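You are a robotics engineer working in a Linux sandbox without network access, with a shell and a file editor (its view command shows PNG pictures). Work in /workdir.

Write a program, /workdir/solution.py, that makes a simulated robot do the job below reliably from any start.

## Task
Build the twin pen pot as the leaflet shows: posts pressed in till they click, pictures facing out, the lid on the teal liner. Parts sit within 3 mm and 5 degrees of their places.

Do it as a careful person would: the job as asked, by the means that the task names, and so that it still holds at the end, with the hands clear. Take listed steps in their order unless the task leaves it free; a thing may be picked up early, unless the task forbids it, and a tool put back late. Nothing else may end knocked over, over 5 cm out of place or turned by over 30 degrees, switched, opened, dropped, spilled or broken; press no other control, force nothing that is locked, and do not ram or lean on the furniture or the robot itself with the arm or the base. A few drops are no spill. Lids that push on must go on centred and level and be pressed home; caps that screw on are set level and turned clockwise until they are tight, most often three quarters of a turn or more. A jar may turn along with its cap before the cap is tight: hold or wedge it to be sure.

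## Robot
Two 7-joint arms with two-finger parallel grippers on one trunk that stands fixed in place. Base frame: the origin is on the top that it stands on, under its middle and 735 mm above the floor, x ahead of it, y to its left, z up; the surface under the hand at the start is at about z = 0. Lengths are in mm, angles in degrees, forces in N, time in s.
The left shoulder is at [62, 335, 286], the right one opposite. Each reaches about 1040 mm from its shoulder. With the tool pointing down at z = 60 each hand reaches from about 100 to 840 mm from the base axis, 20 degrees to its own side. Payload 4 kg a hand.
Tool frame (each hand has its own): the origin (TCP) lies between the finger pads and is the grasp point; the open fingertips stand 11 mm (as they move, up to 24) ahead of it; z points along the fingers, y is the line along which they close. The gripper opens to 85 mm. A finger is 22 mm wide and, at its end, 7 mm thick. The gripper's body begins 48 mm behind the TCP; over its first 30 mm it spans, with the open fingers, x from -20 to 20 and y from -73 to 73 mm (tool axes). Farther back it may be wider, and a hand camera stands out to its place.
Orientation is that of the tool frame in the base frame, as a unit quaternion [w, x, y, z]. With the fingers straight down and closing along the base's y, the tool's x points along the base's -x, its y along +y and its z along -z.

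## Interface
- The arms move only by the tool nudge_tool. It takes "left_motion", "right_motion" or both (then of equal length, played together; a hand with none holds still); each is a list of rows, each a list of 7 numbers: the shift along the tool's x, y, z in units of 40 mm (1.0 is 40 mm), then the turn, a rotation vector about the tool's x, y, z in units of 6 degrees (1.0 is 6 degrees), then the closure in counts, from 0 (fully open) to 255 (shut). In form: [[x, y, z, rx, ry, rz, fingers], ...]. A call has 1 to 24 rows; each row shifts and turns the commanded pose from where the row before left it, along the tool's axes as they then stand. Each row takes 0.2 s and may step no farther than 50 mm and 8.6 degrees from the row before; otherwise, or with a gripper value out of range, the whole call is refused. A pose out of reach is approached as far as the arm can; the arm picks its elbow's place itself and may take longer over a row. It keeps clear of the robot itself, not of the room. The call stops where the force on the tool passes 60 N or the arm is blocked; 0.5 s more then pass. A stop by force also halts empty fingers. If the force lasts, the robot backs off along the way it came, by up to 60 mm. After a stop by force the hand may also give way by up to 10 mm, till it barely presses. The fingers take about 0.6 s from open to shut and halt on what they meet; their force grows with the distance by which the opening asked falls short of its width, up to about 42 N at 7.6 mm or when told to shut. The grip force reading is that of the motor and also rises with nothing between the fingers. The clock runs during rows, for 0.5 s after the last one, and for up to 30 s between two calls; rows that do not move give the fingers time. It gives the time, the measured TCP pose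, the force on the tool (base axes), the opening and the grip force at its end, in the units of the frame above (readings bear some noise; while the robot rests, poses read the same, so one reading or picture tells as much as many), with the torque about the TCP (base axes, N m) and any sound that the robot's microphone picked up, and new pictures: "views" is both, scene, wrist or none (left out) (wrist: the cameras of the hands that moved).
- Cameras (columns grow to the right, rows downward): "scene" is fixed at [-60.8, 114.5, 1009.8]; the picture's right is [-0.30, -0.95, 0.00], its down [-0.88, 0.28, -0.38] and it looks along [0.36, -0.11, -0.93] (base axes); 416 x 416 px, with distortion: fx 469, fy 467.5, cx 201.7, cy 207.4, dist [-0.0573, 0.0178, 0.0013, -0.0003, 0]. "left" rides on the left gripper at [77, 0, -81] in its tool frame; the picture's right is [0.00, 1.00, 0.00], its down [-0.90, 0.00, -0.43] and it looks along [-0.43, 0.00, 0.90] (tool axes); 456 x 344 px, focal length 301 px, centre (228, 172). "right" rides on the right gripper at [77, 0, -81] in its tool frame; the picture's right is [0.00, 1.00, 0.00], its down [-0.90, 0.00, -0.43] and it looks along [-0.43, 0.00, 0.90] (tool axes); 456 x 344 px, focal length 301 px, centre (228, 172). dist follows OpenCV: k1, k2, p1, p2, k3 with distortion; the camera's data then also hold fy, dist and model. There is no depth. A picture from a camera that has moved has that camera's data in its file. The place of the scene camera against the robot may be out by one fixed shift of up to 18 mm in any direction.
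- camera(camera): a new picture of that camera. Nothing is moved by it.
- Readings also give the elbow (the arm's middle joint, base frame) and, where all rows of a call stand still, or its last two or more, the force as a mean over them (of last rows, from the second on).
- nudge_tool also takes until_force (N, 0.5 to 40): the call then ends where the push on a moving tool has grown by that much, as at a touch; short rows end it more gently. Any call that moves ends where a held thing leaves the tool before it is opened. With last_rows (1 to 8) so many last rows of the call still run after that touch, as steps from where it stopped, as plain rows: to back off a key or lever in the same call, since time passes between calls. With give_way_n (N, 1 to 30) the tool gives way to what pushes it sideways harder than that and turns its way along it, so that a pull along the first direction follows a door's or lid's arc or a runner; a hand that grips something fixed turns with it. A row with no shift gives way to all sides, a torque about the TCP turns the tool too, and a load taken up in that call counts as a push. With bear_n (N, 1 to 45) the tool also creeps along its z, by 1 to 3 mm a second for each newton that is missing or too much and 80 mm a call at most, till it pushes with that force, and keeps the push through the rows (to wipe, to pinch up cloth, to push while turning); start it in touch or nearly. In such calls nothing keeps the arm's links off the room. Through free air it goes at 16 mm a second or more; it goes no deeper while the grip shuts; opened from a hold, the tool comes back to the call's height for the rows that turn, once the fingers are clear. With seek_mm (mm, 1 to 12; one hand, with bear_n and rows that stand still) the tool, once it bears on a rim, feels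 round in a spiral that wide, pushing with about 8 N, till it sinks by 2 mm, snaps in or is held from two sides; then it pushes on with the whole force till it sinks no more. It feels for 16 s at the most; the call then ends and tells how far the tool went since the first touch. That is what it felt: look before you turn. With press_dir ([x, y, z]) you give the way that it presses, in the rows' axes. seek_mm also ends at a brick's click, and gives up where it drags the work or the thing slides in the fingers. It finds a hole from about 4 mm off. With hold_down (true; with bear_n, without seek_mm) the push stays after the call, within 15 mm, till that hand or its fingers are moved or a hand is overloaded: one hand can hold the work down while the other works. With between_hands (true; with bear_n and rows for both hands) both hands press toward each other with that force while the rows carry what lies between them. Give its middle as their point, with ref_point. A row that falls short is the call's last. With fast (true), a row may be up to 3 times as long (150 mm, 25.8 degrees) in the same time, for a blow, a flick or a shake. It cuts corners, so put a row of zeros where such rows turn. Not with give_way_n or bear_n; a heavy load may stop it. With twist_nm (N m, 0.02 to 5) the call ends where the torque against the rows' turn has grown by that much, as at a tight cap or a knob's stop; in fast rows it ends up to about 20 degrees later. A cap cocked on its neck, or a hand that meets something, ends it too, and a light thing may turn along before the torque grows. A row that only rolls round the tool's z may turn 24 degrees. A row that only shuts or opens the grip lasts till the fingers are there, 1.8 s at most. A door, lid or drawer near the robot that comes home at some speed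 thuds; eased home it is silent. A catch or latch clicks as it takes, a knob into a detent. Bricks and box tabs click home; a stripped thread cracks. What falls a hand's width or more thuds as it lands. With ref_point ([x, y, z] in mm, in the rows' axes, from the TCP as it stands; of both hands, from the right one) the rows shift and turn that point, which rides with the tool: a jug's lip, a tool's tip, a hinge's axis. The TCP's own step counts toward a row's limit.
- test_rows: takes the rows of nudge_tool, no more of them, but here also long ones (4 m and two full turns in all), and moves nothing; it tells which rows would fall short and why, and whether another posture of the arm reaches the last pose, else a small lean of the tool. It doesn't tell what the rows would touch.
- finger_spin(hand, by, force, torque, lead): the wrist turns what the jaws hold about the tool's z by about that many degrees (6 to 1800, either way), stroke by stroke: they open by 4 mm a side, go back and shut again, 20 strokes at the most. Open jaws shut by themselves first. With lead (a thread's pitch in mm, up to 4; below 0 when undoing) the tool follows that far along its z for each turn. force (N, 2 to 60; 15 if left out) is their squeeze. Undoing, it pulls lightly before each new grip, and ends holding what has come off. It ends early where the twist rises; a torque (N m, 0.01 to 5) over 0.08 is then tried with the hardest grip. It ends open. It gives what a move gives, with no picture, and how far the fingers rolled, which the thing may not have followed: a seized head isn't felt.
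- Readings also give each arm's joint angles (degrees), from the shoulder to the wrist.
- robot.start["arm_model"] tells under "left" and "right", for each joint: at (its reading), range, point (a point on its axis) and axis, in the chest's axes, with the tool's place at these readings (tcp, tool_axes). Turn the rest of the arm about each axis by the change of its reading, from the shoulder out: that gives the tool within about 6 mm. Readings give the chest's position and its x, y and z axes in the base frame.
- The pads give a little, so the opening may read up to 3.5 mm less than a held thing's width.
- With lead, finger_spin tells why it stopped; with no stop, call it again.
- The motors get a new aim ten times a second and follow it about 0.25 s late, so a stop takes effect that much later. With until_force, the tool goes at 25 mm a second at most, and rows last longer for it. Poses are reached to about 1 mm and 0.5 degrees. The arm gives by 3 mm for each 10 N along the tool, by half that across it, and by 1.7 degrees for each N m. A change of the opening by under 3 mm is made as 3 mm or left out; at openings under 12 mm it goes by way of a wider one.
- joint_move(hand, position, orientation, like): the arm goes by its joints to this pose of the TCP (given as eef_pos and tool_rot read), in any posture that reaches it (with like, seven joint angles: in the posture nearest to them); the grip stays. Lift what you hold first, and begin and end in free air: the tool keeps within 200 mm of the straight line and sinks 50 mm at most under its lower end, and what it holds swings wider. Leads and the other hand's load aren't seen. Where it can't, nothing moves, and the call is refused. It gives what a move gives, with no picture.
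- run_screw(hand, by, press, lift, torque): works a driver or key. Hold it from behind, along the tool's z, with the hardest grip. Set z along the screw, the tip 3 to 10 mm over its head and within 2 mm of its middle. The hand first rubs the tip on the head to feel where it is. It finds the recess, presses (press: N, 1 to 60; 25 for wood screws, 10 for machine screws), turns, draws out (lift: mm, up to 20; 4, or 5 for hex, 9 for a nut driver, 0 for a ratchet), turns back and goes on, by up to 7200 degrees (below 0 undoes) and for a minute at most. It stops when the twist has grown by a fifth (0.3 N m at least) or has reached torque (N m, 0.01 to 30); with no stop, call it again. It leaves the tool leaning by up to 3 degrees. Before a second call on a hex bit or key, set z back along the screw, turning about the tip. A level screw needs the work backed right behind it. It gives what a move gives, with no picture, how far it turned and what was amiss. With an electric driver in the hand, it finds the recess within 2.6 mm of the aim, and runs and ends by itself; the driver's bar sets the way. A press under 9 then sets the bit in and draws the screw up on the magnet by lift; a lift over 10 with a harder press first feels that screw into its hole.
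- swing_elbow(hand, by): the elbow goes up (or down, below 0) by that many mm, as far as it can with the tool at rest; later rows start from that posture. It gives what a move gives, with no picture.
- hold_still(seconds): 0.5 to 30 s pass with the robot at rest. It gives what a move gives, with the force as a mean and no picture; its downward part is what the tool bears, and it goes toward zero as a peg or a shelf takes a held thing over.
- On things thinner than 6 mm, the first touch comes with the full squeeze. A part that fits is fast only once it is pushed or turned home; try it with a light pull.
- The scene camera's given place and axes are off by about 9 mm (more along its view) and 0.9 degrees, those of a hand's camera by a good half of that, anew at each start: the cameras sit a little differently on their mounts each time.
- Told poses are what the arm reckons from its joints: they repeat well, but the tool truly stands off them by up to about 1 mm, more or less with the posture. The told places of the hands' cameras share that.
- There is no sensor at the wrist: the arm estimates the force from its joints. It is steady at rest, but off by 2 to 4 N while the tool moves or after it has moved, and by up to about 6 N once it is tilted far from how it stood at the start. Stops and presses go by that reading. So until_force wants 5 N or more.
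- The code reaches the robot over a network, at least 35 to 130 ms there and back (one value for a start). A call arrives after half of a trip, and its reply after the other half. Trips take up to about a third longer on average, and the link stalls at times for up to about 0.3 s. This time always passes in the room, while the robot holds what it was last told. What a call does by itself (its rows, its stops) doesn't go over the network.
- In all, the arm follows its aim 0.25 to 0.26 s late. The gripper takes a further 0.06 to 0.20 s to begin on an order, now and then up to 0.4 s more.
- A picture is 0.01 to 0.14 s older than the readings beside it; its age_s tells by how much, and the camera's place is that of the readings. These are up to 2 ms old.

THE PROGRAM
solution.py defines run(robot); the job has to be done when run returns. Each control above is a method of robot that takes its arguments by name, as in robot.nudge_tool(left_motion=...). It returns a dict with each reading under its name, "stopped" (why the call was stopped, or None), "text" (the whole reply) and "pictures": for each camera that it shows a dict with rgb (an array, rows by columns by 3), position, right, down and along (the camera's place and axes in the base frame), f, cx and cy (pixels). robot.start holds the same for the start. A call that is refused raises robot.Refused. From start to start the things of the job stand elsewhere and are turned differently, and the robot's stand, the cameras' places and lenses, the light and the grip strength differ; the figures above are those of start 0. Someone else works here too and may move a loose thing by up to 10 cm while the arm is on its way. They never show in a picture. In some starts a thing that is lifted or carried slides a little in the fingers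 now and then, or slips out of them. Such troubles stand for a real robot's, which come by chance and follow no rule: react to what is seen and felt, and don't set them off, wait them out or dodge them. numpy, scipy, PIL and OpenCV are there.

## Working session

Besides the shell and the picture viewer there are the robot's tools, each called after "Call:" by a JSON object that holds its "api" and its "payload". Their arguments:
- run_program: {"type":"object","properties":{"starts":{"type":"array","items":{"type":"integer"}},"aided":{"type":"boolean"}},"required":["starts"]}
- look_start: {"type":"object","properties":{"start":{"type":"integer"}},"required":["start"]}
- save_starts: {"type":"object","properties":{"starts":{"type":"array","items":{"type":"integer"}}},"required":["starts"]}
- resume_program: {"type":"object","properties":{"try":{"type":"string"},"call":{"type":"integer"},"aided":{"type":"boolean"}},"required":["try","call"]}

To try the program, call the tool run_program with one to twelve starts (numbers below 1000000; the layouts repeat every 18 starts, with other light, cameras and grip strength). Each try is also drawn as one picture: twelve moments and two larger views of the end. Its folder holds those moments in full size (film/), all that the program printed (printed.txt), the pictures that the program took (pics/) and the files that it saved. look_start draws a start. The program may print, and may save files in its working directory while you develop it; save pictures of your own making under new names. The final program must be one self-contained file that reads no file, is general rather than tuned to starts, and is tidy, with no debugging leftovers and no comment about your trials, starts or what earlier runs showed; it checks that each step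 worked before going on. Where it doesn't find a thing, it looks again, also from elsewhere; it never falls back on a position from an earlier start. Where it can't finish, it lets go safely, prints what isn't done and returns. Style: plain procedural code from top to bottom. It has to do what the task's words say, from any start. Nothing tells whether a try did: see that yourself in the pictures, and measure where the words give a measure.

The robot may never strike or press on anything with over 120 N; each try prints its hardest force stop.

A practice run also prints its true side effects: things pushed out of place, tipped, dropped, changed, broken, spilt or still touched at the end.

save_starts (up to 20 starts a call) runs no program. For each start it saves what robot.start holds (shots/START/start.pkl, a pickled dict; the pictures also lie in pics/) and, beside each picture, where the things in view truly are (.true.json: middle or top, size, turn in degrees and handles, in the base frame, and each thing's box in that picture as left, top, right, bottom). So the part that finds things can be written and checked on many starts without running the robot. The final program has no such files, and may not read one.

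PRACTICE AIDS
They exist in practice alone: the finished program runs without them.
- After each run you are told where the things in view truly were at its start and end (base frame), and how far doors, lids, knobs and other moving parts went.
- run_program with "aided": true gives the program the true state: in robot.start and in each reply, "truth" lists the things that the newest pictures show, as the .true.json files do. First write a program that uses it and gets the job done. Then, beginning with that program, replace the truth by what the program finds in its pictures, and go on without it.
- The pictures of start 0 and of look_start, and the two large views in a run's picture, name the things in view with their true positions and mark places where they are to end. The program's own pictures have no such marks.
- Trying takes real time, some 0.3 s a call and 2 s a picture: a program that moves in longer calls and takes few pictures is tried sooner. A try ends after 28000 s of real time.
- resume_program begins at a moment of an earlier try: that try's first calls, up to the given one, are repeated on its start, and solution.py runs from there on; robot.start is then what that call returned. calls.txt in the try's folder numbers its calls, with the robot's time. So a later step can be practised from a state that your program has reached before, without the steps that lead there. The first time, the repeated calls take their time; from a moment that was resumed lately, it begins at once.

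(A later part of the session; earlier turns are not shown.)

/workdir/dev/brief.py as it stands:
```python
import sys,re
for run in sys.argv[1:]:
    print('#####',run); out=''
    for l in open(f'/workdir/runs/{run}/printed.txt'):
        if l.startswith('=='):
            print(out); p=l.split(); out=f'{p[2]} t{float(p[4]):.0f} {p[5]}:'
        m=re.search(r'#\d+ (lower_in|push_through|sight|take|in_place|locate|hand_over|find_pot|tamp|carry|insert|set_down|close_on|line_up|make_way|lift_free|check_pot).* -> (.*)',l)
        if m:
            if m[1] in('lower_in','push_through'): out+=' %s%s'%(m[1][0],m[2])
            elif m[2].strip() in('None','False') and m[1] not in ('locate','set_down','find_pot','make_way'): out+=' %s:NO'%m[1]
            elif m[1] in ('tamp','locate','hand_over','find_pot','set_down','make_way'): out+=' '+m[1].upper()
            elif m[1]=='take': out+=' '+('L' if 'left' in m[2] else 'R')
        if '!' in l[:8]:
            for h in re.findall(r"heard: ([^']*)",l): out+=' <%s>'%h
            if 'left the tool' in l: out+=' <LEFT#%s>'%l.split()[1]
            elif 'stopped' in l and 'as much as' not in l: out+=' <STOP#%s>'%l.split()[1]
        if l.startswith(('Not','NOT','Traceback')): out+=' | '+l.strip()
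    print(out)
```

```bash
cd /workdir && cat src/g_*.py; cat dev/seg.sh dev/show.py dev/faces.py
```

```text
# ---------------------------------------------------------------- taking a part

STANDOFF = 45
PLAY = 14       # how much wider than a part the fingers open
ASIDE = 85      # how far a hand moves off a panel's plane to see its face


def holding_of(part, square, width, depth, lean=0, shift=0):
    """The tool's pose on a part: square to it but for a lean, with the fingertips that deep along it."""
    middle = apply(inv(square), part["middle"])
    pads = levels_of(part, inv(square))[0] + depth - finger_reach(width) + PAD - abs(lean) / 8
    return square @ at(middle[0] + shift, middle[1], pads) @ pitched(lean) @ at(z=-PAD)


def load_of(hand, kind, pose, holding, width, depth, play=PLAY):
    """A part in a hand. tool: where it is taken; grasp: its pose in the tool's frame; doubt: how unsure that is."""
    return dict(hand=hand, kind=kind, part=KIT[kind], tool=pose @ holding, grasp=inv(holding), width=width,
                opening=width + play, depth=depth, doubt=0.3 if tilt_of(pose) > 9 else 0, place=None)


def hover_of(job, tool):
    return raised(tool @ at(z=-STANDOFF), job["skyline"] + 47)


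def obstacles(job, kind, pose):
    """All that is around a loose part, with the surface under it, which the fingertips may graze."""
    return all_things(job) + [(FLOOR, at(z=min(job["mat"], levels_of(KIT[kind], pose)[0]) - 1.5))]


def access(job, hand, tool, opening, things):
    """How easily and with how much room a hand gets to a pose: 0 if it doesn't, 3 at best."""
    if tilt_of(tool @ DOWN) > 60 or any(max(apart(tool, failed)) < 6 for failed in job["failed"]):
        return 0
    ease = min(ease_of(job, hand, raised(tool, level)) for level in (0, job["skyline"] + 120))
    if ease <= 0 or apply(tool, (0, 0, -WRIST))[0] > WORK_AREA[1, 0] + 50:
        return 0
    back = tool @ at(z=-STANDOFF)
    room = min(clearance(pose, opening, things) for pose in (tool, tool @ at(z=-20), back, at(z=30) @ back))
    return ease + min(room / 4, 2) if room > 0.5 else 0


def plan_grasp(job, kind, pose, place):
    """Chooses the hand and the way round that it takes a part by its top and sets it in. Gives the load to be."""
    part, things, seat = KIT[kind], obstacles(job, kind, pose), job["plinth"] @ place
    width, turns = part["width"], range(0, 360, part["repeat"])
    for depth in np.linspace(part["depth"], 6, 3):
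        options = []
        for hand, lean in itertools.product(SIDE, (0, -8, 8)):
            holding = holding_of(part, DOWN, width, depth, lean)
            gets, puts = ({yaw: end @ at(yaw=yaw) @ holding for yaw in turns} for end in (pose, seat))
            getting, putting = ({yaw: access(job, hand, tools[yaw], width + PLAY, things) for yaw in turns}
                                for tools in (gets, puts))
            for get, put in itertools.product(turns, turns):
                if getting[get] and putting[put] and (kind != "picture panel" or put == get):
                    way = np.array([stance_of(job, hand, tool) for tool in (job["aim"][hand], gets[get], puts[put])])
                    effort = abs(np.diff(way[:, 6])).sum() / 500 + norm(way[1, :3] - way[0, :3]) / 1000
                    load = load_of(hand, kind, pose @ at(yaw=get), holding, width, depth)
                    options.append((getting[get] + putting[put] - effort - abs(lean) / 20,
                                    dict(load, place=place @ at(yaw=put))))
        if options:
            return best_of(options)
    return None


def ways_to_pass(load):
    """The poses, in the frame of a held part, in which the other hand has room to take it by its top."""
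    part = load["part"]
    giver = [(hand_shape(load["width"] + play), inv(load["grasp"])) for play in (0, 14)]
    holding = holding_of(part, DOWN, part["width"], part["depth"])
    flips = (0, 180) if load["kind"] in ("pink panel", "top frame") else (0,)
    tools = [turned(part, at(yaw=yaw), (0, flip, 0)) @ holding
             for yaw in range(0, 360, part["repeat"]) for flip in flips]
    return [tool for tool in tools if (load["grasp"] @ tool)[2, 2] < 0.4
            and all(clearance(tool @ at(z=-back), part["width"] + play, giver) > 3
                    for back, play in ((0, 0), (0, 14), (25, 14), (50, 14)))]


def plan_any_grasp(job, kind, pose):
    """Chooses a grasp for a part that can't be taken by its top, a cramped one if need be. Gives the load to be."""
    part, things = KIT[kind], obstacles(job, kind, pose)
    squares = [pose_of(turn=turn) for turn in Rotation.create_group("O").as_rotvec(degrees=True)]
    for play, leans, shifts in ((PLAY, (0, -15, 15), (0, -15, 15)), (8, range(-40, 41, 20), range(-24, 25, 12))):
        options = []
        for square, depth, lean, shift in itertools.product(squares, (32, 14, 5), leans, shifts):
            length, width, height = abs(np.ptp(part["bounds"], axis=0) @ square[:3, :3]).round()
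            holding = holding_of(part, square, width, depth, lean, shift)
            for hand in SIDE if width < 71 and depth < height + 12 and abs(shift) < length / 2 else ():
                merit = access(job, hand, pose @ holding, width + play, things)
                if merit:
                    load = load_of(hand, kind, pose, holding, width, depth, play)
                    merit += 3 * bool(ways_to_pass(load)) + min(depth, height) / 10 - (abs(lean) + abs(shift)) / 30
                    options.append((merit, load))
        if options:
            return best_of(options)
    return None


def side_station(job, hand):
    """Where a hand stands to see from the side what the other one holds over the pot."""
    return aimed_at(job, hand, apply(job["plinth"], (0, 0, 85)), 390, 180 + 54 * SIDE[hand], -40)


def make_room(job, load):
    """Parks the other hand, unless it stands well away at its station and is needed there."""
    helper = other_hand(load["hand"])
    standing_by = "panel" in load["kind"] and apart(job["aim"][helper], side_station(job, helper))[0] < 20
    if not standing_by or norm((job["aim"][helper] - load["tool"])[:2, 3]) < 350:
        park(job, helper)


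def sight(job, view, kind, pose):
    """Looks for a loose part near where it was last seen; a panel may lean in its slot. Gives its pose or None."""
    part, guesses = KIT[kind], {0: pose}
    if tilt_of(pose) < 1:
        upright, top = search(job, [view], part, at(z=pose[2, 3]), around(pose, 10))[0][1], part["bounds"][1, 2]
        guesses = {lean: upright @ pose_of((0, 0, top), (lean, 0, 0)) @ at(z=-top)
                   for lean in (range(-8, 9, 2) if "panel" in kind else [0])}
    fits = {lean: refine(job, [view], part, guess, STANDING, all_things(job), pivot=at(*apply(guess, part["middle"])))
            for lean, guess in guesses.items()}
    found, share = fits[max(fits, key=lambda lean: fits[lean][1] + 0.1 * (lean == 0))]
    if share < 0.55:
        return None
    return min((found @ at(yaw=yaw) for yaw in range(0, 360, part["repeat"])), key=lambda p: apart(p, pose)[1])


def read_panel(job, load, pose):
    """Looks at the faces of a standing picture panel. Gives its pose with the picture on its +y face, or None."""
    hand, hover = load["hand"], hover_of(job, load["tool"])
    for aside in sorted((ASIDE * pose[:2, 1], -ASIDE * pose[:2, 1]), key=lambda shift: shift[0]):
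        view = look(job, hand, over_top(job, hand, at(*aside, 30) @ hover))
        pose = sight(job, view, "picture panel", pose)
        if pose is None:
            break
        pose = picture_forward(job, [view], pose)
        if blue_sky(job, view, pose) > 0:
            return pose
    return None


def held_in(view, load):
    """The load and the fingers, as things that may hide others."""
    return [(load["part"], view["tool"] @ load["grasp"]), (dict(solids=view["fingers"]), view["tool"])]


def holds(job, load):
    """Whether the fingers are still shut on the part."""
    if job["closure"][load["hand"]] < 255 or not -2 < opening_now(job, load["hand"]) - load["width"] < 2.5:
        job["loads"].pop(load["hand"], None)
    return load["hand"] in job["loads"]


def close_on(job, load):
    """Goes in from the standoff and grips. Tells whether the part is held; if not, the hand is back out."""
    hand, tool = load["hand"], load["tool"]
    if move(job, hand, [tool @ at(z=-STANDOFF)], 20):
        move(job, hand, [tool], 5, until_force=7)
    if apart(tool_now(job, hand), tool)[0] < 4:
        grip(job, hand, 0)
        job["loads"][hand] = load
        if holds(job, load):
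            miss = inv(tool_now(job, hand)) @ tool
            load["grasp"] = at(miss[0, 3], 0, miss[2, 3]) @ pitched(turn_of(miss)[1]) @ load["grasp"]
            return True
    let_go(job, load)
    return False


def let_go(job, load):
    """Opens a hand and draws it back along its fingers."""
    hand = load["hand"]
    grip(job, hand, load["opening"] - 2)
    job["loads"].pop(hand, None)
    move(job, hand, [job["aim"][hand] @ at(z=-STANDOFF)], 15)


def lift_free(job, load):
    """Lifts the part a little. Where it takes the pot along, it is wriggled loose or else let go of."""
    hand, part, start = load["hand"], load["part"], job["aim"][load["hand"]]
    pose = start @ load["grasp"]
    if gap_between((part, pose), (pot_shape(job, KIT), job["plinth"])) > 2:
        move(job, hand, [at(z=16) @ start], 6)
        return holds(job, load)
    view = look(job, hand, [start])
    before = pot_seen(job, [view], job["plinth"], held_in(view, load))[1]
    foot = at(*min(apply(pose, part["points"]), key=lambda point: point[2]))
    for swing in (0, 3, -6):
        move(job, hand, [foot @ at(yaw=swing * size) @ inv(foot) @ start for size in FADING] + [at(z=20) @ start], 3)
        view = look(job, hand, [job["aim"][hand]])
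        if pot_seen(job, [view], job["plinth"], held_in(view, load))[1] >= 0.7 * before:
            return holds(job, load)
        move(job, hand, [start], 3, until_force=8)
    let_go(job, load)
    return False


def make_way(job, kind, pose):
    """Moves the liner that stands nearest to a hemmed-in part to a free spot."""
    spot = apply(pose, KIT[kind]["middle"])
    distance, liner = min([(norm(spot[:2] - poses[0][:2, 3]), other) for other, poses in job["loose"].items()
                           if "liner" in other and poses], default=(np.inf, None))
    if distance > 100:
        raise RuntimeError(f"the {kind} lies where the fingers can't get at it")
    load = take(job, liner, dict(STEPS)[liner])
    if load:
        set_down(job, load)
    locate(job, liner, dict(STEPS)[liner])
    job["spot"] = spot


def get_ready(job, kind, pose, place):
    """Chooses how to take a part and readies both hands for that. Gives the load to be, or None."""
    load = plan_grasp(job, kind, pose, place) or plan_any_grasp(job, kind, pose)
    if not load:
        make_way(job, kind, pose)
        return None
    make_room(job, load)
    job["busy"], job["closure"][load["hand"]] = load["hand"], closure_for(load["opening"])
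    return load


def take(job, kind, place):
    """Picks up the next loose part of a kind. Gives the load, or None if that didn't work."""
    pose = job["loose"][kind].pop(0)
    job["spot"] = pose[:3, 3]
    load = get_ready(job, kind, pose, place)
    if load and kind == "picture panel" and tilt_of(pose) < 1:
        pose = read_panel(job, load, pose)
        load = None if pose is None else get_ready(job, kind, pose, place)
    for _ in range(3) if load else ():
        hover = hover_of(job, load["tool"])
        seen = sight(job, look(job, load["hand"], over_top(job, load["hand"], hover)), kind, pose)
        if seen is None:
            break
        load["tool"], pose = seen @ inv(pose) @ load["tool"], seen
        if max(apart(hover, hover_of(job, load["tool"]))) < 6:
            if close_on(job, load) and lift_free(job, load):
                return load
            break
    job["failed"] += [load["tool"]] if load else []
    return None


def set_down(job, load):
    """Puts the held part down square on a free spot of the mat, with room to take it again either way."""
    hand, part, grasp = load["hand"], load["part"], load["grasp"]
    square = DOWN @ np.round(pose_of(turn=turn_of(grasp)))
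    spot, things = free_spot(job) @ at(z=-levels_of(part, square)[0]), all_things(job)

    def room(pose):
        return min(20 * ease_of(job, hand, pose @ inv(grasp)), clearance(pose @ inv(grasp), load["opening"], things),
                   5 + clearance(pose @ inv(grasp) @ at(yaw=90), 85, things),
                   *[gap_between((part, pose), thing) for thing in things])

    middle = apply(square, part["middle"])
    tool = max((spot @ at(yaw=yaw) @ at(*-middle[:2]) @ square for yaw in range(0, 360, 15)), key=room) @ inv(grasp)
    park(job, other_hand(hand))
    move(job, hand, over_top(job, hand, at(z=25) @ tool), 30)
    if holds(job, load):
        move(job, hand, [at(z=-12) @ tool], 2, until_force=6)
    job["spot"] = job["aim"][hand][:3, 3]
    let_go(job, load)


def looks_hollow(job, view, guess, others):
    """Whether a view of a liner's top shows its rim, brighter than the inside."""
    pose = refine(job, [view], LINER, guess, [2] * 6, others)[0]
    spots = [[(x * size, y * size, 88) for x, y in itertools.product((-1, -0.5, 0, 0.5, 1), repeat=2)
              if max(abs(x), abs(y)) == 1] for size in (22, 18)]
    light = np.log(sample(view["image"], project(view, camera_of(job, view), apply(pose, spots))).sum(2) + 12)
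    return np.mean(light[0] - light[1]) > 0.1


def plan_meeting(job, load):
    """The poses of the giving and the taking hand for passing a part over, or None."""
    giver, taker = load["hand"], other_hand(load["hand"])
    spot = raised(free_spot(job), job["skyline"] + 130)
    options = []
    for way, lean, yaw in itertools.product(ways_to_pass(load), (30, 45, 60, 75, 90), range(0, 360, 90)):
        give = spot @ pose_of(turn=(-SIDE[giver] * lean, 0, 0)) @ at(yaw=yaw) @ DOWN
        get = give @ load["grasp"] @ way
        ease = min(ease_of(job, hand, tool @ at(z=-back))
                   for hand, tool in ((giver, give), (taker, get)) for back in (0, 100))
        if ease > 0 and get[1, 2] * SIDE[giver] > 0.4 and get[2, 2] < 0.1:
            crosswise = abs(give[:3, 1] @ get[:3, 1]) < 0.5
            options.append((ease + crosswise - max(tilt_of(give @ DOWN), tilt_of(get @ DOWN)) / 45, (give, get)))
    return best_of(options)


def top_load(job, hand, kind, pose, way, place):
    """The load to be for a hand that takes a part at a pose in this way, by its top."""
    part = KIT[kind]
    holding = holding_of(part, DOWN, part["width"], part["depth"])
    turns = [turn_of(way @ inv(holding))[2]] if kind == "picture panel" else range(0, 360, part["repeat"])
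    places = [place @ at(yaw=yaw) for yaw in turns]
    merits = [access(job, hand, job["plinth"] @ put @ holding, part["width"] + PLAY, all_things(job))
              for put in places]
    load = load_of(hand, kind, pose @ way @ inv(holding), holding, part["width"], part["depth"])
< truncated lines 299-317 >
...0][:3, 2] * 75 * (kind == "picture panel"))
        views.append(look(job, taker, [aside @ pose @ way @ at(z=-back) for back in (140, 70)]))
        upright = picture_forward(job, views, pose) if kind == "picture panel" else pose
        if "liner" in kind and not looks_hollow(job, views[1], pose, fingers):
            upright = turned(part, pose, (0, 180, 0))
        load["grasp"] = inv(views[0]["tool"]) @ upright
        if apart(upright, pose)[1] > 90:
            move(job, taker, [job["aim"][taker] @ at(z=-70)])
            continue
        view = look(job, taker, [pose @ way @ at(z=-STANDOFF)])
        pose = refine(job, [view], part, pose, [1, 2, 1, 1, 0.2, 2], fingers, pivot=pose @ way)[0]
        taken = top_load(job, taker, kind, pose, way, place)
        if close_on(job, taken):
            let_go(job, load)
            move(job, giver, [job["aim"][giver] @ at(z=-70)])
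            park(job, giver)
            job["busy"] = taker
            return taken
        move(job, taker, [job["aim"][taker] @ at(z=-70)])
    return None


# ---------------------------------------------------------------- setting a part in

HOVER = 3
SUPPORTS = {"post": ["plinth"], "pink panel": ["post"], "picture panel": ["post"], "top frame": ["plinth", "post"],
            "teal liner": ["top frame"], "red liner": ["top frame"], "lid": ["teal liner"]}
PROBES = [(0, 0), (0, 0), (0.8, 0), (-0.8, 0), (1.6, 0), (-1.6, 0), (0, 0.6), (0, -0.6), (2.4, 0), (-2.4, 0)]


def side_view(job, load, held):
    """The other hand's picture of the load, with its camera placed by the pot."""
    helper = other_hand(load["hand"])
    station = side_station(job, helper)
    job["closure"][helper] = 0
    view = look(job, helper, [station if apart(job["aim"][helper], station)[0] > 20 else job["aim"][helper]])
    view["told"] = job["plinth"] @ inv(pot_seen(job, [view], job["plinth"], held, 0.7)[0]) @ view["told"]
    return view


def measure(job, load, view):
    """Finds the held part and its seat in a view, and so the tool's pose with the part home."""
    held = held_in(view, load)
    if not holds(job, load) or not track_pot(job, [view], held):
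        return False
    views = [view, side_view(job, load, held)] if "panel" in load["kind"] or load["doubt"] else [view]
    load["grasp"] = grasp_seen(job, views, load, held[1:])
    support = refine(job, [view], pot_shape(job, SUPPORTS[load["kind"]]), job["plinth"],
                     [0.7, 0.7, 0.05, 0.001, 0.001, 1], loose_things(job) + held_in(view, load), (3, 1.5))[0]
    load["home"] = support @ load["place"] @ inv(load["grasp"])
    return True


def carry(job, load):
    """Brings the part high over its seat, with the other hand looking for the pot if it isn't there."""
    hand, helper = load["hand"], other_hand(load["hand"])
    for distance in (0, 330, 420):
        if not holds(job, load):
            break
        if distance:
            find_pot(job, views_around(job, helper, job["plinth"][:3, 3], distance))
            park(job, helper)
        way = over_top(job, hand, job["plinth"] @ load["place"] @ inv(load["grasp"]))
        if measure(job, load, look(job, hand, way[:2])):
            return True
    return False


def short_of_home(job, load):
    return tool_now(job, load["hand"])[2, 3] - load["home"][2, 3]


def line_up(job, load):
    """Brings the part just over the mouth of its seat. Tells whether a picture shows it there."""
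    hand = load["hand"]
    lift = at(z=load["part"]["travel"] + HOVER)
    if short_of_home(job, load) > lift[2, 3] + 10:
        over = raised(load["home"], job["aim"][hand][2, 3] - 5)
        move(job, hand, [over, at(z=1) @ lift @ load["home"]], 5, until_force=8)
    for allowed in (1, 1, 1, 2) if holds(job, load) else ():
        view = look(job, hand, [lift @ load["home"]], settle=True)
        if not measure(job, load, view):
            break
        error = (view["tool"] - lift @ load["home"])[:3, 3] * [1, 1, 0.4]
        if max(norm(error), apart(view["tool"], load["home"])[1]) < allowed:
            return True
    return False


def force_on(job, hand):
    return job["reply"][hand + "_contact_force"][2]


def has_entered(job, load):
    return short_of_home(job, load) < load["part"]["travel"] - 1.8


def lower_in(job, load, offset):
    """Lowers the part into its seat with a slight circling, as far as it goes without force."""
    hand, travel, home = load["hand"], load["part"]["travel"], load["home"] @ at(*offset)
    heights = travel + np.array([2.5, 1.8, 1.2, 0.7, 0.3, -0.1, -0.5, -0.9, -1.4, -2, -3])
    path = [at(0.4 * np.cos(2.2 * k), 0.4 * np.sin(2.2 * k), z) @ home for k, z in enumerate(heights)]
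    rest = np.r_[np.linspace(heights[-1], 2, int(travel / 4.5) + 1)[1:], np.arange(1, -3.1, -1)]
    drive(job, hand, path + [at(z=z) @ home for z in rest], until_force=6)
    if not has_entered(job, load) and holds(job, load) and force_on(job, hand) < 5:
        move(job, hand, [at(z=-4) @ job["aim"][hand]], 0.7, until_force=8)


def press(job, hand, force):
    """Pushes straight down until the tool bears with about that force."""
    more = min(force - force_on(job, hand), 40)
    if more >= 5:
        move(job, hand, [at(z=-3 - 0.36 * more) @ job["aim"][hand]], 1.2, until_force=more)
    move(job, hand, [raised(job["aim"][hand], tool_now(job, hand)[2, 3])], 6)


def awaits_click(job, kind):
    return kind == "post" and not any("snap" in text or "click" in text for text in job["heard"])


def push_through(job, load):
    """Pushes a part that has entered a tight seat on, with up to 40 N."""
    hand = load["hand"]
    move(job, hand, [at(z=-short_of_home(job, load)) @ job["aim"][hand]], 3, until_force=40)
    if short_of_home(job, load) > 1.5 and holds(job, load):
        press(job, hand, 40)


def insert(job, load):
    """Sets the held part into its seat. Tells whether it went in; only a panel can be drawn out again."""
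    hand, part = load["hand"], load["part"]
    for offset in PROBES:
        if not line_up(job, load):
            break
        lower_in(job, load, offset)
        if holds(job, load) and has_entered(job, load) and short_of_home(job, load) > 2:
            push_through(job, load)
        if not holds(job, load):
            break
        if short_of_home(job, load) < 4 if "panel" in load["kind"] else has_entered(job, load):
            return True
        move(job, hand, [raised(job["aim"][hand], load["home"][2, 3] + part["travel"] + HOVER)], 8)
        load["doubt"] = 0.3
    return False


def tamp(job, kind, place):
    """Presses a part home with the fingertips, a liner on two corners. Tells whether it is felt to be home."""
    part, (opening, slant) = KIT[kind], (46, 45) if "liner" in kind else (0, 0)
    load = plan_grasp(job, kind, job["plinth"] @ place, place)
    if not load:
        return False
    hand = job["busy"] = load["hand"]
    tips = job["plinth"] @ load["place"] @ at(z=part["bounds"][1, 2] + finger_reach(opening)) @ DOWN
    load["home"] = max((tips @ at(yaw=yaw) for yaw in (-slant, slant)), key=lambda tool: ease_of(job, hand, tool))
    over = at(z=part["travel"] + 10) @ load["home"]
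    park(job, other_hand(hand))
    move(job, hand, over_top(job, hand, over)[:2])
    grip(job, hand, opening)
    move(job, hand, [over], 20)
    move(job, hand, [at(z=-0.45 * part["push"]) @ load["home"]], 3, until_force=40)
    short = short_of_home(job, load)
    move(job, hand, [at(z=30) @ job["aim"][hand]], 10)
    return -4 < short < 2.2


def press_home(job, load, place):
    """Presses the part home and lets go of it. Tells whether it is felt to be home."""
    hand, kind = load["hand"], load["kind"]
    press(job, hand, load["part"]["push"])
    if awaits_click(job, kind):
        press(job, hand, 48)
    sure = abs(short_of_home(job, load)) < 1.5 and not awaits_click(job, kind)
    let_go(job, load)
    return sure or tamp(job, kind, place)


def in_seat(job, kind, place, pose):
    """Whether a loose part has entered its seat, the right way round."""
    turns = [0] if kind == "picture panel" else range(0, 360, KIT[kind]["repeat"])
    offset = inv(job["plinth"] @ place) @ pose
    return (norm(offset[:2, 3]) < 2 and offset[2, 3] < KIT[kind]["travel"] - 2
            and min(apart(offset, at(yaw=yaw))[1] for yaw in turns) < 4)


def in_place(job, kind, place):
    """Whether a picture, taken with the hand clear of it, shows the part at its place in the pot."""
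    hand, part, pictured = job["busy"], KIT[kind], kind == "picture panel"
    clear = at(z=25) @ job["aim"][hand]
    view = look(job, hand, [clear, at(*(job["plinth"] @ place)[:2, 1] * ASIDE * pictured) @ clear])
    if not track_pot(job, [view], [(part, job["plinth"] @ place)]):
        return False
    pose, share = refine(job, [view], part, job["plinth"] @ place, [0.4] * 6, all_things(job), (2, 1.5))
    return share > 0.5 and (not pictured or blue_sky(job, view, pose) > 0)


def fit_part(job, kind, place):
    """Fetches a part and sets it in, looking for it again whenever it gets lost on the way."""
    stock = job["loose"][kind]
    job["heard"], job["failed"] = [], []
    for attempt in range(10):
        straighten_arms(job)
        if attempt or not stock:
            locate(job, kind, place)
        if in_seat(job, kind, place, stock[0]):
            stock.pop(0)
            home = tamp(job, kind, place)
        else:
            load = take(job, kind, place)
            if not load:
                continue
            if load["place"] is None:
                load = hand_over(job, load, place)
            home = load and carry(job, load) and insert(job, load) and press_home(job, load, place)
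        if home and in_place(job, kind, place):
            return
        job["spot"] = job["aim"][job["busy"]][:3, 3]
        empty_hands(job)
        move(job, job["busy"], [at(z=40) @ job["aim"][job["busy"]]], 20)
    raise RuntimeError(f"the {kind} won't go in")


def straighten_arms(job):
    """Resets an arm whose elbow has wandered far to the side."""
    for hand in SIDE:
        if abs(job["reply"][hand + "_joint angles"][2]) > 60:
            park(job, hand)
            unwind(job, hand)


def empty_hands(job):
    """Sets down whatever the hands still hold."""
    for load in list(job["loads"].values()):
        if holds(job, load) and lift_free(job, load):
            set_down(job, load)


def build(job):
    """Looks the table over and then takes the leaflet's steps in their order."""
    for hand in SIDE:
        unwind(job, hand)
    take_stock(job, get_bearings(job), dict(STEPS))
    note_stands(job)
    for kind, place in STEPS:
        note_skyline(job)
        fit_part(job, kind, place)
        job["built"].append((kind, place))
        if awaits_click(job, kind):
            print("Not sure: a post is down in its hole, but no click was heard")


def new_job(robot):
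    """All that the program keeps in mind while it works."""
    start = robot.start
    joints = {hand: np.array(start["arm_model"][hand]["point"]) + start["chest position"] for hand in SIDE}
    tools = {hand: tool_pose(start, hand) for hand in SIDE}
    return dict(
        robot=robot,
        reply=start,
        shoulder={hand: joints[hand][1] for hand in SIDE},
        arm=norm(np.diff(joints["left"][[1, 3, 5]], axis=0), axis=1),
        eye={hand: inv(tools[hand]) @ view_of(start, hand)["told"] for hand in SIDE},
        mount={hand: at() for hand in SIDE},    # each camera's true pose against its told one
        aim=tools,                              # the commanded poses
        closure={hand: 0 for hand in SIDE},
        plinth=None,                            # the pose of the plinth's top
        mat=None,                               # the level that the kit stands on
        skyline=100,                            # the level of the highest part
        loose={},                               # for each kind, the poses of the parts still to be taken
        stands=[],
        loads={},
        built=[],
        spot=WORK_AREA.mean(0),                 # where to begin looking for a missing part
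        heard=[],                               # the sounds of this step
        failed=[])                              # the tool poses at which a grasp failed in this step


def run(robot):
    job = new_job(robot)
    try:
        build(job)
    except (RuntimeError, robot.Refused) as trouble:
        print(f"Not done: {trouble}. Still to set in:", ", ".join(kind for kind, _ in STEPS[len(job["built"]):]))
        empty_hands(job)
    for hand in SIDE:
        park(job, hand)


#!/bin/bash
# seg.sh RUN from to [pattern]
awk -v a=$2 -v b=$3 '{n=-1; if (match($0,/#[0-9]+/)) n=substr($0,RSTART+1,RLENGTH-1)+0; else if ($1=="!") n=$2+0; if (n>=a && n<=b) print}' /workdir/runs/$1/printed.txt | grep -- "${4:-.}" | sed -E 's/([0-9]\.[0-9])[0-9]/\1/g; s/^ +//; s/-?0\.0([] |])/0\1/g' | cut -c1-${W:-175}
exec(open('/workdir/dev/lib.py').read())
import sys
ims=[]
for a in sys.argv[1:]:
    if not a.isdigit(): log=pickle.load(open(f'runs/{a}/log.pkl','rb'))['log']; run=a; continue
    for h,p in log[int(a)-1][2]['pictures'].items():
        im=cv2.resize(np.clip(p['rgb'][:,:,::-1]*1.3,0,255).astype(np.uint8),(456,344)); cv2.putText(im,f'{run} {a}{h[0]}',(4,16),0,.5,(0,255,255),1); ims.append(im)
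sheet(ims,min(3,len(ims)))
"""faces.py RUN.. : the outer faces of the four picture panels, rectified from the best later hand picture"""
exec(open('/workdir/dev/lib.py').read())
import sys
rows=[]
for run in sys.argv[1:]:
    D=pickle.load(open(f'runs/{run}/log.pkl','rb')); log=D['log']; row=[]
    F=[c for c in D['calls'] if c[0]=='fit_part']
    for i in range(9,13):
        best=(0,None)
        for n in range(F[i+1][1],len(log)+1):
            r=log[n-1][2]
            for h in r.get('pictures',{}):
                if h=='scene' or 'time' not in r: continue
                job=([c for c in D['calls'] if c[1]>n] or [(0,0,D['job'])])[0][2]
                v=view_of(r,h); cam=camera_of(job,v); P=job['plinth']@STEPS[i][1]
                s=apply(inv(P),cam[:3,3])-(0,0,35)
                g=apply(P,[[(x,2.1,z) for x in np.linspace(24,-24,60)] for z in np.linspace(69,0,86)])
                pts=g[::8,::8].reshape(-1,3); ok=in_picture(v,project(v,cam,pts))
                if s[1]<=0 or not ok.any(): continue
                ok&=~hidden(cam[:3,3],pts,v['tool'],v['fingers'])
                for p,T in all_things(job)+[(l['part'],v['tool']@l['grasp']) for q,l in job['loads'].items() if q==h]: ok&=~hidden(cam[:3,3],pts,T,p['solids'])
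                q=ok.mean()**2*s[1]/norm(s)**2
                if q>best[0]: best=(q,sample(v['image'],project(v,cam,g)))
        im=np.zeros((86,60,3)) if best[1] is None else best[1][:,:,::-1]
        row.append(np.pad(np.clip(im*130/(im.mean()+1),0,255).astype(np.uint8),((14,2),(2,2),(0,0))))
    im=np.pad(np.hstack(row),((0,0),(0,14),(0,0))); cv2.putText(im,run,(4,11),0,.4,(0,255,255),1); rows.append(im)
sheet(rows,4)
```

```bash
cd /workdir && python3 dev/brief.py 019_start4 | tail -5; W=200 dev/seg.sh 019_start4 286 400 'find_stray\|find_seated\|find_pot\|heard\|LEFT\|left the' | head -50; ls runs/019_start4 runs/019_start4/film
```

```text
178 t587 pink: R l-0.15
195 t627 pink: R l0.47
212 t667 picture: <misread> R l0.76 in_place:NO FIND_POT FIND_POT LOCATE L l0.59
265 t808 picture: L l0.88
286 t860 picture: L <LEFT#294> carry:NO FIND_POT FIND_POT | Not done: the picture panel can't be found. Still to set in: picture panel, picture panel, top frame, teal liner, red liner, lid
! 294 877.9 left [325.6, -169.7, 205.5] F [-0.1, -0.8, -0.4] w 0 ['stopped in row 5 (left hand): the held thing left the tool; the commanded pose is now the ']
#302 find_seated (v299,v300,v301,v302) -> ([344.8 131.6 34.7|0.4 0 -90.3],0.2)
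#302 find_stray (v299,v300,v301,v302) -> ([350.9 131.9 35.0|5.8 0.1 -88.9],0.4)
#307 find_pot -> True
#307 find_seated (v303,v304,v305,v306,v307) -> ([345.2 131.8 94.1|-0.5 0.1 -90.1],0.3)
#307 find_stray (v303,v304,v305,v306,v307) -> ([345.9 129.6 94.5|-0.2 -5.7 -89.2],0.4)
#312 find_pot -> True
#312 find_seated (v308,v309,v310,v311,v312) -> ([344.4 131.8 36.6|0.4 -0.1 -90.1],0.4)
#312 find_stray (v308,v309,v310,v311,v312) -> ([338.7 133.4 38.0|-8.6 1.3 -92.7],0.4)
#316 find_seated (v313,v314,v315,v316) -> ([344.7 131.7 35.3|0 0 -90.3],0.0)
#316 find_stray (v313,v314,v315,v316) -> ([274.2 -262.8 1.1|-86.0 0.6 90.7],0.6)
#320 find_seated (v317,v318,v319,v320) -> ([344.7 131.7 35.3|0 0 -90.3],0.0)
#320 find_stray (v317,v318,v319,v320) -> ([273.9 -265.7 -0.5|-84.8 -0.3 90.1],0.6)
#324 find_seated (v321,v322,v323,v324) -> ([344.7 131.7 35.3|0 0 -90.3],0.0)
#324 find_stray (v321,v322,v323,v324) -> ([204.8 -263.7 4.0|-88.0 0.6 -89.9],0.6)
#328 find_seated (v325,v326,v327,v328) -> ([344.7 131.7 35.3|0 0 -90.3],0.0)
#328 find_stray (v325,v326,v327,v328) -> ([273.5 -265.6 -3.3|-82.1 -1.9 89.3],0.5)
#334 find_seated (v330,v331,v332,v333,v334) -> ([344.4 131.6 35.3|0.4 0.1 -90.4],0.3)
#334 find_stray (v330,v331,v332,v333,v334) -> ([525.8 153.4 29.5|40.7 -4.0 92.1],0.4)
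#339 find_seated (v335,v336,v337,v338,v339) -> ([344.4 131.5 37.5|0.6 0.2 -89.9],0.4)
#339 find_stray (v335,v336,v337,v338,v339) -> ([347.8 132.7 36.6|7.1 2.4 -88.7],0.4)
runs/019_start4:
calls.txt
film
film.png
log.pkl
pics
printed.txt
solution.py

runs/019_start4/film:
00_0s.png
01_37s.png
02_94s.png
03_151s.png
04_198s.png
05_258s.png
06_365s.png
07_460s.png
08_578s.png
09_713s.png
10_991s.png
11_1089s.png
```

```bash
cd /workdir && python3 dev/faces.py 019_start8 019_start9 019_start11 019_start13 019_start29 019_start27
```

```text
(no output)
```

View /workdir/pics/a.png

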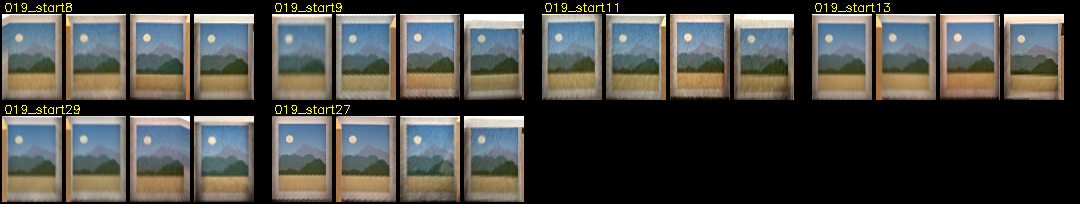

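```bash
cd /workdir && python3 dev/show.py 019_start4 299 300 301 302 314 319; W=220 dev/seg.sh 019_start4 286 298 | head -40; tail -30 runs/019_start4/printed.txt | cut -c1-200 | tail -8
```

```text
#286 refine (v286)  -> ([313.0 99.8 34.9|0 0 -0.3],0.9)
#286 refine (v286) white -> ([281.0 67.8 34.8|0.1 0.1 89.7],0.9)
#286 in_place picture panel -> True
#286 fit_part picture panel -> None
#286 plan_grasp -> <picture panel left G[0 0 -59.9|0 0 0] tool[325.0 -170 69.0|-180 0 -90]>
#288 refine (v288) white -> ([335.7 -169.6 9.5|-8.0 0 89.7],0.6)
#288 refine (v288) white -> ([333.3 -169.6 9.2|-6.0 0 89.7],0.6)
#288 refine (v288) white -> ([330.8 -169.4 9.1|-4.0 0 89.9],0.7)
#288 refine (v288) white -> ([328.3 -169.3 9.1|-1.9 -0.1 90],0.8)
#288 refine (v288) white -> ([326.1 -169.7 8.8|0 0 89.9],0.9)
#288 refine (v288) white -> ([323.7 -170.2 9.1|1.9 0.1 89.8],0.8)
#288 refine (v288) white -> ([321.2 -170.2 9.3|4.0 0 89.9],0.7)
#288 refine (v288) white -> ([318.8 -170.2 9.6|6.0 0 90],0.6)
#288 refine (v288) white -> ([316.4 -170.1 9.8|8.0 0 90.1],0.6)
#288 sight v288 picture panel -> [326.1 -169.7 8.8|0 0 89.9]
#288 picture_forward (v288) [326.1 -169.7 8.8|0 0 89.9] -> [326.1 -169.7 8.8|0 0 89.9]
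#288 plan_grasp -> <picture panel left G[0 0 -59.9|0 0 0] tool[326.1 -169.7 68.8|-180 0 -90.1]>
#289 refine (v289) white -> ([335.3 -169.8 9.3|-8.0 0 89.9],0.6)
#289 refine (v289) white -> ([332.9 -169.7 9.0|-6.0 0 90],0.6)
#289 refine (v289) white -> ([330.6 -169.7 8.7|-4.0 0 90],0.6)
#289 refine (v289) white -> ([328.0 -169.7 8.6|-1.9 0 89.3],0.8)
#289 refine (v289) white -> ([325.8 -169.6 8.6|0 0 90],0.9)
#289 refine (v289) white -> ([323.5 -169.7 8.7|1.9 0 90.7],0.8)
#289 refine (v289) white -> ([321.1 -169.7 8.8|4.0 0 90.3],0.6)
#289 refine (v289) white -> ([318.6 -169.7 9.0|6.0 0 90.1],0.6)
#289 refine (v289) white -> ([316.2 -169.7 9.3|8.0 0 90.2],0.5)
#289 sight v289 picture panel -> [325.8 -169.6 8.6|0 0 90]
#292 close_on -> True
#293 lift_free -> True
#293 take picture panel -> <picture panel left G[-0.1 0 -59.7|0 0.1 0] tool[325.8 -169.6 68.5|180 0 -90]>
! 294 877.9 left [325.6, -169.7, 205.5] F [-0.1, -0.8, -0.4] w 0 ['stopped in row 5 (left hand): the held thing left the tool; the commanded pose is now the ']
#295 measure <picture panel left G[-0.1 0 -59.7|0 0.1 0] tool[325.8 -169.6 68.5|180 0 -90]> v295 -> False
#295 carry -> False
#297 unwind right -> None
  #328 find_stray (v325,v326,v327,v328) -> ([273.55 -265.60 -3.33|-82.1 -1.9 89.3],0.54)
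  #334 find_seated (v330,v331,v332,v333,v334) -> ([344.46 131.62 35.38|0.4 0.1 -90.4],0.32)
  #334 find_stray (v330,v331,v332,v333,v334) -> ([525.89 153.49 29.58|40.7 -4.0 92.1],0.48)
  #339 find_seated (v335,v336,v337,v338,v339) -> ([344.42 131.50 37.51|0.6 0.2 -89.9],0.42)
  #339 find_stray (v335,v336,v337,v338,v339) -> ([347.81 132.70 36.64|7.1 2.4 -88.7],0.41)
Not done: the picture panel can't be found. Still to set in: picture panel, picture panel, top frame, teal liner, red liner, lid
                                                                                                                                                                                                        
END built 11 real 1442 s cpu 252 {'left': '[1.90 -1.07 1.95|-0.0 0.0 0.2]', 'right': '[-2.22 -0.84 -7.22|-0.1 0.5 -0.0]'}
```

View /workdir/pics/a.png

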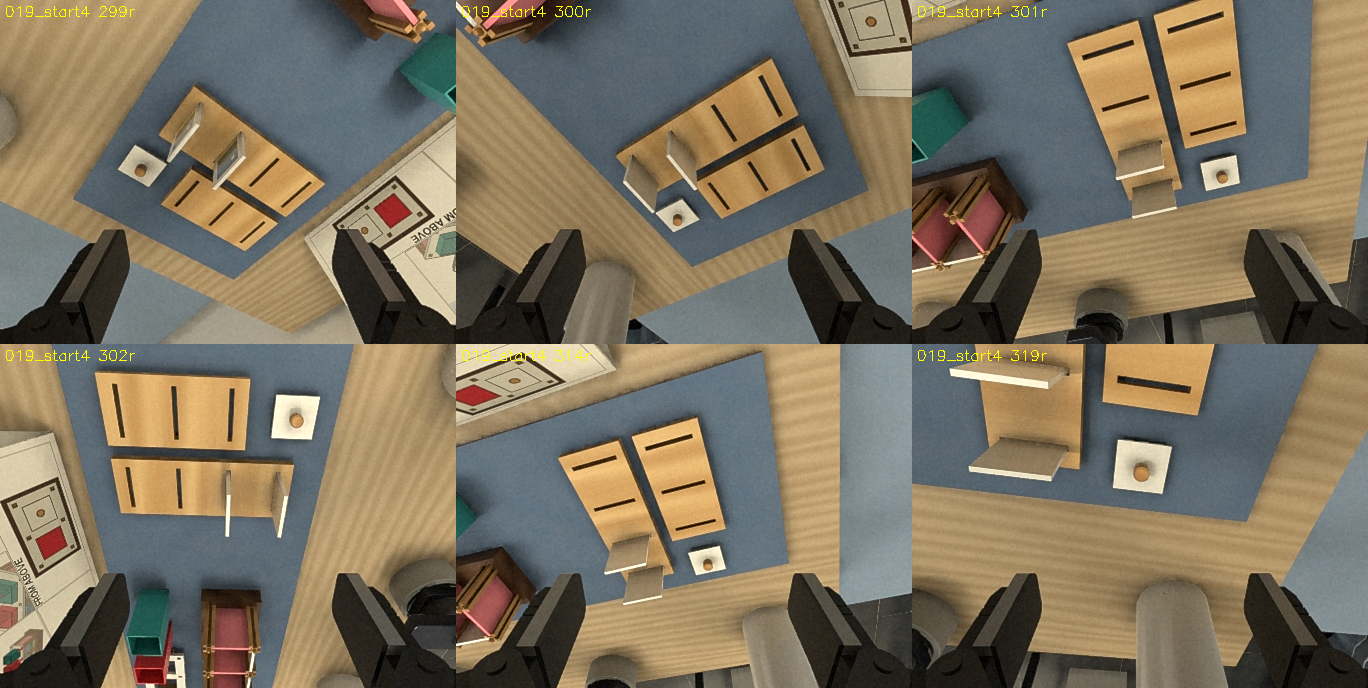

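```bash
cd /workdir && cat dev/lib.py dev/wrap.py dev/ed.py; cat dev/rig_drop.py; ls dev
```

```text
import glob,pickle,time
for _f in sorted(glob.glob('/workdir/src/*.py')): exec(compile(open(_f).read(),_f,'exec'))
np.set_printoptions(precision=2,suppress=True,linewidth=170)
def old_view(p,hand='right'):
    r=dict(p['reply']); r['pictures']={hand:p}; return view_of(r,hand)
def fmt(T): return '['+' '.join('%.2f'%x for x in T[:3,3])+' | '+' '.join('%.1f'%x for x in Rotation.from_matrix(T[:3,:3]).as_euler('xyz',degrees=True))+']'
def draw(job,view,things,sc=2,others=(),fingers=False,gain=1.3):
    im=cv2.resize(np.clip(view['image'][:,:,::-1]*gain,0,255).astype(np.uint8),None,fx=sc,fy=sc,interpolation=cv2.INTER_CUBIC)
    for i,(k,T) in enumerate(things):
        keep=visible(job,view,k,T,list(others)+things[:i]+things[i+1:])
        for u in project(view,camera_of(job,view),apply(T,k['points'][keep])):
            x,y=((u+.5)*sc).astype(int); im[y,x]=(0,255,0)
    if fingers:
        m=cv2.resize(free_of_fingers(job,view),None,fx=sc,fy=sc).astype(np.uint8)
        cv2.drawContours(im,cv2.findContours(m,cv2.RETR_LIST,cv2.CHAIN_APPROX_NONE)[0],-1,(0,0,255),1)
    return im
def sheet(ims,cols,name='pics/a.png'):
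    ims=list(ims)
    while len(ims)%cols: ims.append(ims[0]*0)
    cv2.imwrite('/workdir/'+name,np.vstack([np.hstack(ims[i:i+cols]) for i in range(0,len(ims),cols)]))


# ======== practice wrapper ========
import pickle as _pk, types as _ty, time as _tm, traceback as _tb, copy as _cp
_LOG = []; _J = {}; _CALLS = []
def _fmt(v):
    if isinstance(v, np.ndarray) and v.shape == (4, 4):
        return '[' + ' '.join('%.2f' % x for x in v[:3, 3]) + '|' + ' '.join('%.1f' % x for x in Rotation.from_matrix(v[:3, :3]).as_euler('xyz', degrees=True)) + ']'
    if isinstance(v, (float, np.floating)): return '%.2f' % v
        if 'grasp' in v and 'kind' in v: return '<%s %s G%s%s>' % (v['kind'], v['hand'], _fmt(DOWN @ v['grasp']) + ' tool' + _fmt(v['tool']), ' home' + _fmt(v['home']) if 'home' in v else '')
        if 'image' in v: return 'v%s' % v.get('n')
        return v.get('colour', '') if 'points' in v else ''
    if isinstance(v, (list, tuple)): return '(' + ','.join(_fmt(x) for x in v[:8]) + ')'
    return str(v)
def _state():
    j = _J['job']
    return _cp.deepcopy({k: v for k, v in j.items() if k not in ('robot', 'reply', 'views')})
def _trace(name, nargs, depth=[0]):
    f = globals().get(name)
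    if f is None: return
    def g(*a, **k):
        if a and isinstance(a[0], dict) and 'mount' in a[0]: _J['job'] = a[0]
        if name == 'fit_part': print('== call', len(_LOG), 't', a[0]['reply']['time'], a[1], _fmt(a[2]))
        if name in ('fit_part', 'measure', 'sight', 'in_place', 'locate', 'take', 'hand_over', 'looks_hollow', 'tamp', 'set_down', 'check_pot'):
            _CALLS.append((name, len(_LOG), _state(), [x['n'] if isinstance(x, dict) and 'image' in x else {q: w for q, w in x.items() if q not in ('part', 'view')} if isinstance(x, dict) else x for x in a[1:]]))
        depth[0] += 1
        if name in ('grasp_seen', 'find_stray', 'spot_plinth', 'find_seated'): _J['quiet'] = True
        try: r = f(*a, **k)
        finally: depth[0] -= 1
        if name in ('grasp_seen', 'find_stray', 'spot_plinth', 'find_seated'): _J['quiet'] = False
        if name == 'refine' and _J.get('quiet'): return r
        if name in ('lower_in', 'push_through'): r = short_of_home(a[0], a[1])
        print(' ' * depth[0] + '#%d' % len(_LOG), name, *[_fmt(x) for x in a[1:1 + nargs]], '->', _fmt(r), flush=True)
        return r
    globals()[name] = g
for _n, _k in dict(fit_part=1, grasp_seen=0, spot_plinth=0, find_stray=1, find_seated=1, locate=1, make_way=1, calibrate=1, refine=2, plan_grasp=0, plan_any_grasp=0, take=1, close_on=0, measure=2, lower_in=0, push_through=0, press=2, picture_forward=2, sight=2, carry=0, insert=0, in_place=1, hand_over=1, plan_meeting=0, looks_hollow=1, find_pot=0, tamp=1, set_down=1, press_home=0, line_up=0, unwind=1, drag_clear=1, lift_free=0, check_pot=0).items(): _trace(_n, _k)
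_view_of = view_of
def view_of(reply, hand): return dict(_view_of(reply, hand), n=len(_LOG))
_run = run
def run(robot):
    rec = _ty.SimpleNamespace(start=robot.start, Refused=robot.Refused)
    def wrap(name):
        def call(**k):
            r = getattr(robot, name)(**k); _LOG.append((name, k, r))
            extra = [l[:90] for l in r['text'].split('\n') if not l.startswith(('left', 'right', 'chest', 'time', 'truth', 'pictures'))]
            h = 'left' if 'left_motion' in k or k.get('hand') == 'left' else 'right'
            if extra and 'time' in r: print('      !', len(_LOG), r['time'], h, r[h + '_eef_pos'], 'F', r[h + '_contact_force'], 'w', r[h + '_gripper_width'], extra)
            return r
        return call
    for n in ('nudge_tool', 'camera', 'joint_move', 'test_rows', 'hold_still', 'swing_elbow'): setattr(rec, n, wrap(n))
    t0 = _tm.time()
    try:
        globals().get('_custom', _run)(rec)
        if len(_J['job']['built']) < 17:
            rec.hold_still(seconds=1); rec.camera(camera='scene'); rec.camera(camera='left'); rec.camera(camera='right')
    except Exception: _tb.print_exc()
    _pk.dump(dict(start=robot.start, log=_LOG, calls=_CALLS, job=_state()), open('log.pkl', 'wb'))
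    print(' ' * 2400)
    print('END built', len(_J['job']['built']), 'real %.0f s cpu %.0f' % (_tm.time() - t0, _tm.process_time()), {h: _fmt(m) for h, m in _J['job']['mount'].items()})
import re,glob
def rep(old,new,count=1):
    hits=[f for f in glob.glob('/workdir/src/*.py') if old in open(f).read()]
    assert len(hits)==1,(hits,old)
    s=open(hits[0]).read(); assert s.count(old)==count,(s.count(old),old)
    open(hits[0],'w').write(s.replace(old,new))
def fun(name,new):
    """replace whole top-level function"""
    for f in glob.glob('/workdir/src/*.py'):
        s=open(f).read()
        m=re.search(r'^def '+name+r'\(.*?(?=^\S|\Z)',s,re.S|re.M)
        if m:
            open(f,'w').write(s[:m.start()]+(new.strip('\n')+'\n\n\n' if new.strip() else '')+s[m.end():]); return
    raise KeyError(name)

# rig: opens the fingers for a moment while some parts are carried
_ODDS = {'post': 0.08, 'pink panel': 0.12, 'picture panel': 0.1, 'top frame': 0.3, 'teal liner': 0.4, 'red liner': 0.4, 'lid': 0.8}
def _custom(robot):
    rng = np.random.default_rng(int(robot.start['pictures']['left']['rgb'].sum()) % 100000 + globals().get('_SALT', 0))
    plan = {i: int(rng.integers(6, 24 if i < 13 else 16) + 4 * (i == 16)) for i, (k, _) in enumerate(STEPS) if rng.random() < _ODDS[k]}
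    print('RIG', plan)
    nudge = robot.nudge_tool
    def rigged(**k):
        job = _J.get('job'); h = 'left' if 'left_motion' in k else 'right'
        if job and h in job['loads'] and len(job['built']) in plan:
            i = len(job['built']); rows = k[h + '_motion']
            if plan[i] < len(rows):
                n = plan.pop(i); w = closure_for(job['loads'][h]['width'] + 5)
                k = {h + '_motion': rows[:n] + [r[:6] + [w] for r in (rows[n:] + [[0] * 7] * 3)[:3]][:24 - n]}
                nudge(**k); r = dict(nudge(**{h + '_motion': [[0] * 6 + [w]] * 2 + [[0] * 6 + [255]] * 4}, views='wrist'))
                print("      ! %d RIGDROP row %d left the tool" % (len(_LOG), n))
                r['stopped'] = 'rig'; return r
            plan[i] -= len(rows)
        return nudge(**k)
    robot.nudge_tool = rigged
    globals().get('_body', _run)(robot)
D0.pkl
base.py
brief.py
cal0.py
calls.py
drops
drops.py
ed.py
faces.py
geo.py
hands.py
lib.py
lint.py
locs.py
m1.py
m2.py
meas
meas.py
mkdrops.py
mkloc.py
mkmeas.py
mont.py
odd.sh
phys.py
pz.py
rig_drop.py
rig_lay.py
rig_views.py
rig_wrong.py
seg.sh
show.py
slides.py
state.py
t1.py
t2.py
t_cal.py
t_grasp.py
t_grasp.sh
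t_loc.py
t_pot.py
t_read.py
t_slide.py
t_stray.py
trueslide.py
wrap.py
```

```bash
cd /workdir && cat dev/t_loc.py dev/mkloc.py dev/locs.py; ls dev/drops | wc -l; ls runs | cut -c1-3 | sort | uniq -c | tail -12; du -sh runs
```

```text
exec(open('/workdir/dev/lib.py').read()); exec(open('/workdir/dev/locs.py').read())
import sys
for run,n,job,kind,place,views,truth in locs(sys.argv[2:]):
    if sys.argv[1] not in kind: continue
    part=KIT[kind]; track_pot(job,views); pose,s=find_seated(job,views,part,place)
    if s<0.25 or s>0.8: continue
    hunches=[(s, turned(part, pose, (8 * a, 8 * b, 0))) for a, b in ((1, 0), (0, 1), (-1, 0), (0, -1))]
    p,sure=find_stray(job,views,part,around(pose,150),hunches)
    print(run[4:],n,kind[:4],'seated %.2f'%s,fmt(p),'%.2f'%sure,sorted([(round(norm(t['centre']-apply(p,part['bounds'].mean(0))),1).item(),t['tilt']) for t in truth])[:1],flush=True)
"""adds the first far (and near) views of locate calls to dev/drops"""
exec(open('/workdir/dev/lib.py').read())
import sys,re
NAME={'post':'grooved post','top frame':'white top frame','lid':'liner lid'}
for run in sys.argv[1:]:
    D=pickle.load(open(f'runs/{run}/log.pkl','rb')); log=D['log']; seen=set()
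    F=[[int(x) for x in re.findall(r'v(\d+)',l.split('->')[0])] for l in open(f'runs/{run}/printed.txt') if 'find_stray' in l]
    for name,n,st,a in D['calls']:
        if name!='locate' or (a[0] in seen and run.startswith('014')): continue
        kind,place,spot=a; part=KIT[kind]; seen.add(kind)
        G=[[view_of(log[k-1][2],list(log[k-1][2]['pictures'])[0]) for k in f] for f in [f for f in F if f[0]>n][:2]]
        if len(G)<2: continue
        known=[apply(p,part['bounds'].mean(0)) for p in st['loose'][kind]+[st['plinth']@p for k,p in st['built'] if k==kind]]
        T=[t for k in [f for f in F if f[0]>n][0] for t in log[k-1][2].get('truth',[]) if t['name']==NAME.get(kind,kind) and all(norm(t['centre']-k)>5 for k in known)][:1]
        far,near=[[dict(v,image=v['image'].astype(np.uint8)) for v in g] for g in G]
        if not T or norm(project(near[0],camera_of(st,near[0]),np.array(T[0]['centre']))-near[0]['centre']-(0,-30))>25: near=[]
        pickle.dump(dict(run=run,n=n,st=st,kind=kind,spot=spot,far=far,near=near,T=T,place=place),open(f'dev/drops/{run}_{n:03d}.pkl','wb'))
        print(run,n,kind,len(far),len(near),[(t['centre'],t['yaw'],t['tilt']) for t in T])
import re
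def locs(runs):
    for run in runs:
        D=pickle.load(open(f'/workdir/runs/{run}/log.pkl','rb')); log=D['log']; L=[c for c in D['calls'] if c[0]=='locate']
        for l in open(f'/workdir/runs/{run}/printed.txt'):
            m=re.search(r'#(\d+) find_seated \((.*?)\)',l)
            if not m: continue
            ns=[int(x[1:]) for x in m[2].split(',')]; c=[c for c in L if c[1]<ns[0]][-1]
            views=[view_of(log[n-1][2],list(log[n-1][2]['pictures'])[0]) for n in ns]
            truth={(t['name'],tuple(t['centre'])):t for n in ns for t in log[n-1][2]['truth'] if 'centre' in t}
            yield run,ns[-1],dict(c[2]),c[3][0],c[3][1],views,[t for t in truth.values() if c[3][0] in t['name']]
49
      1 008
      1 009
      1 010
      1 011
      6 012
     10 013
      6 014
      8 015
     10 016
     10 017
      8 018
      8 019
7.2G	runs
```

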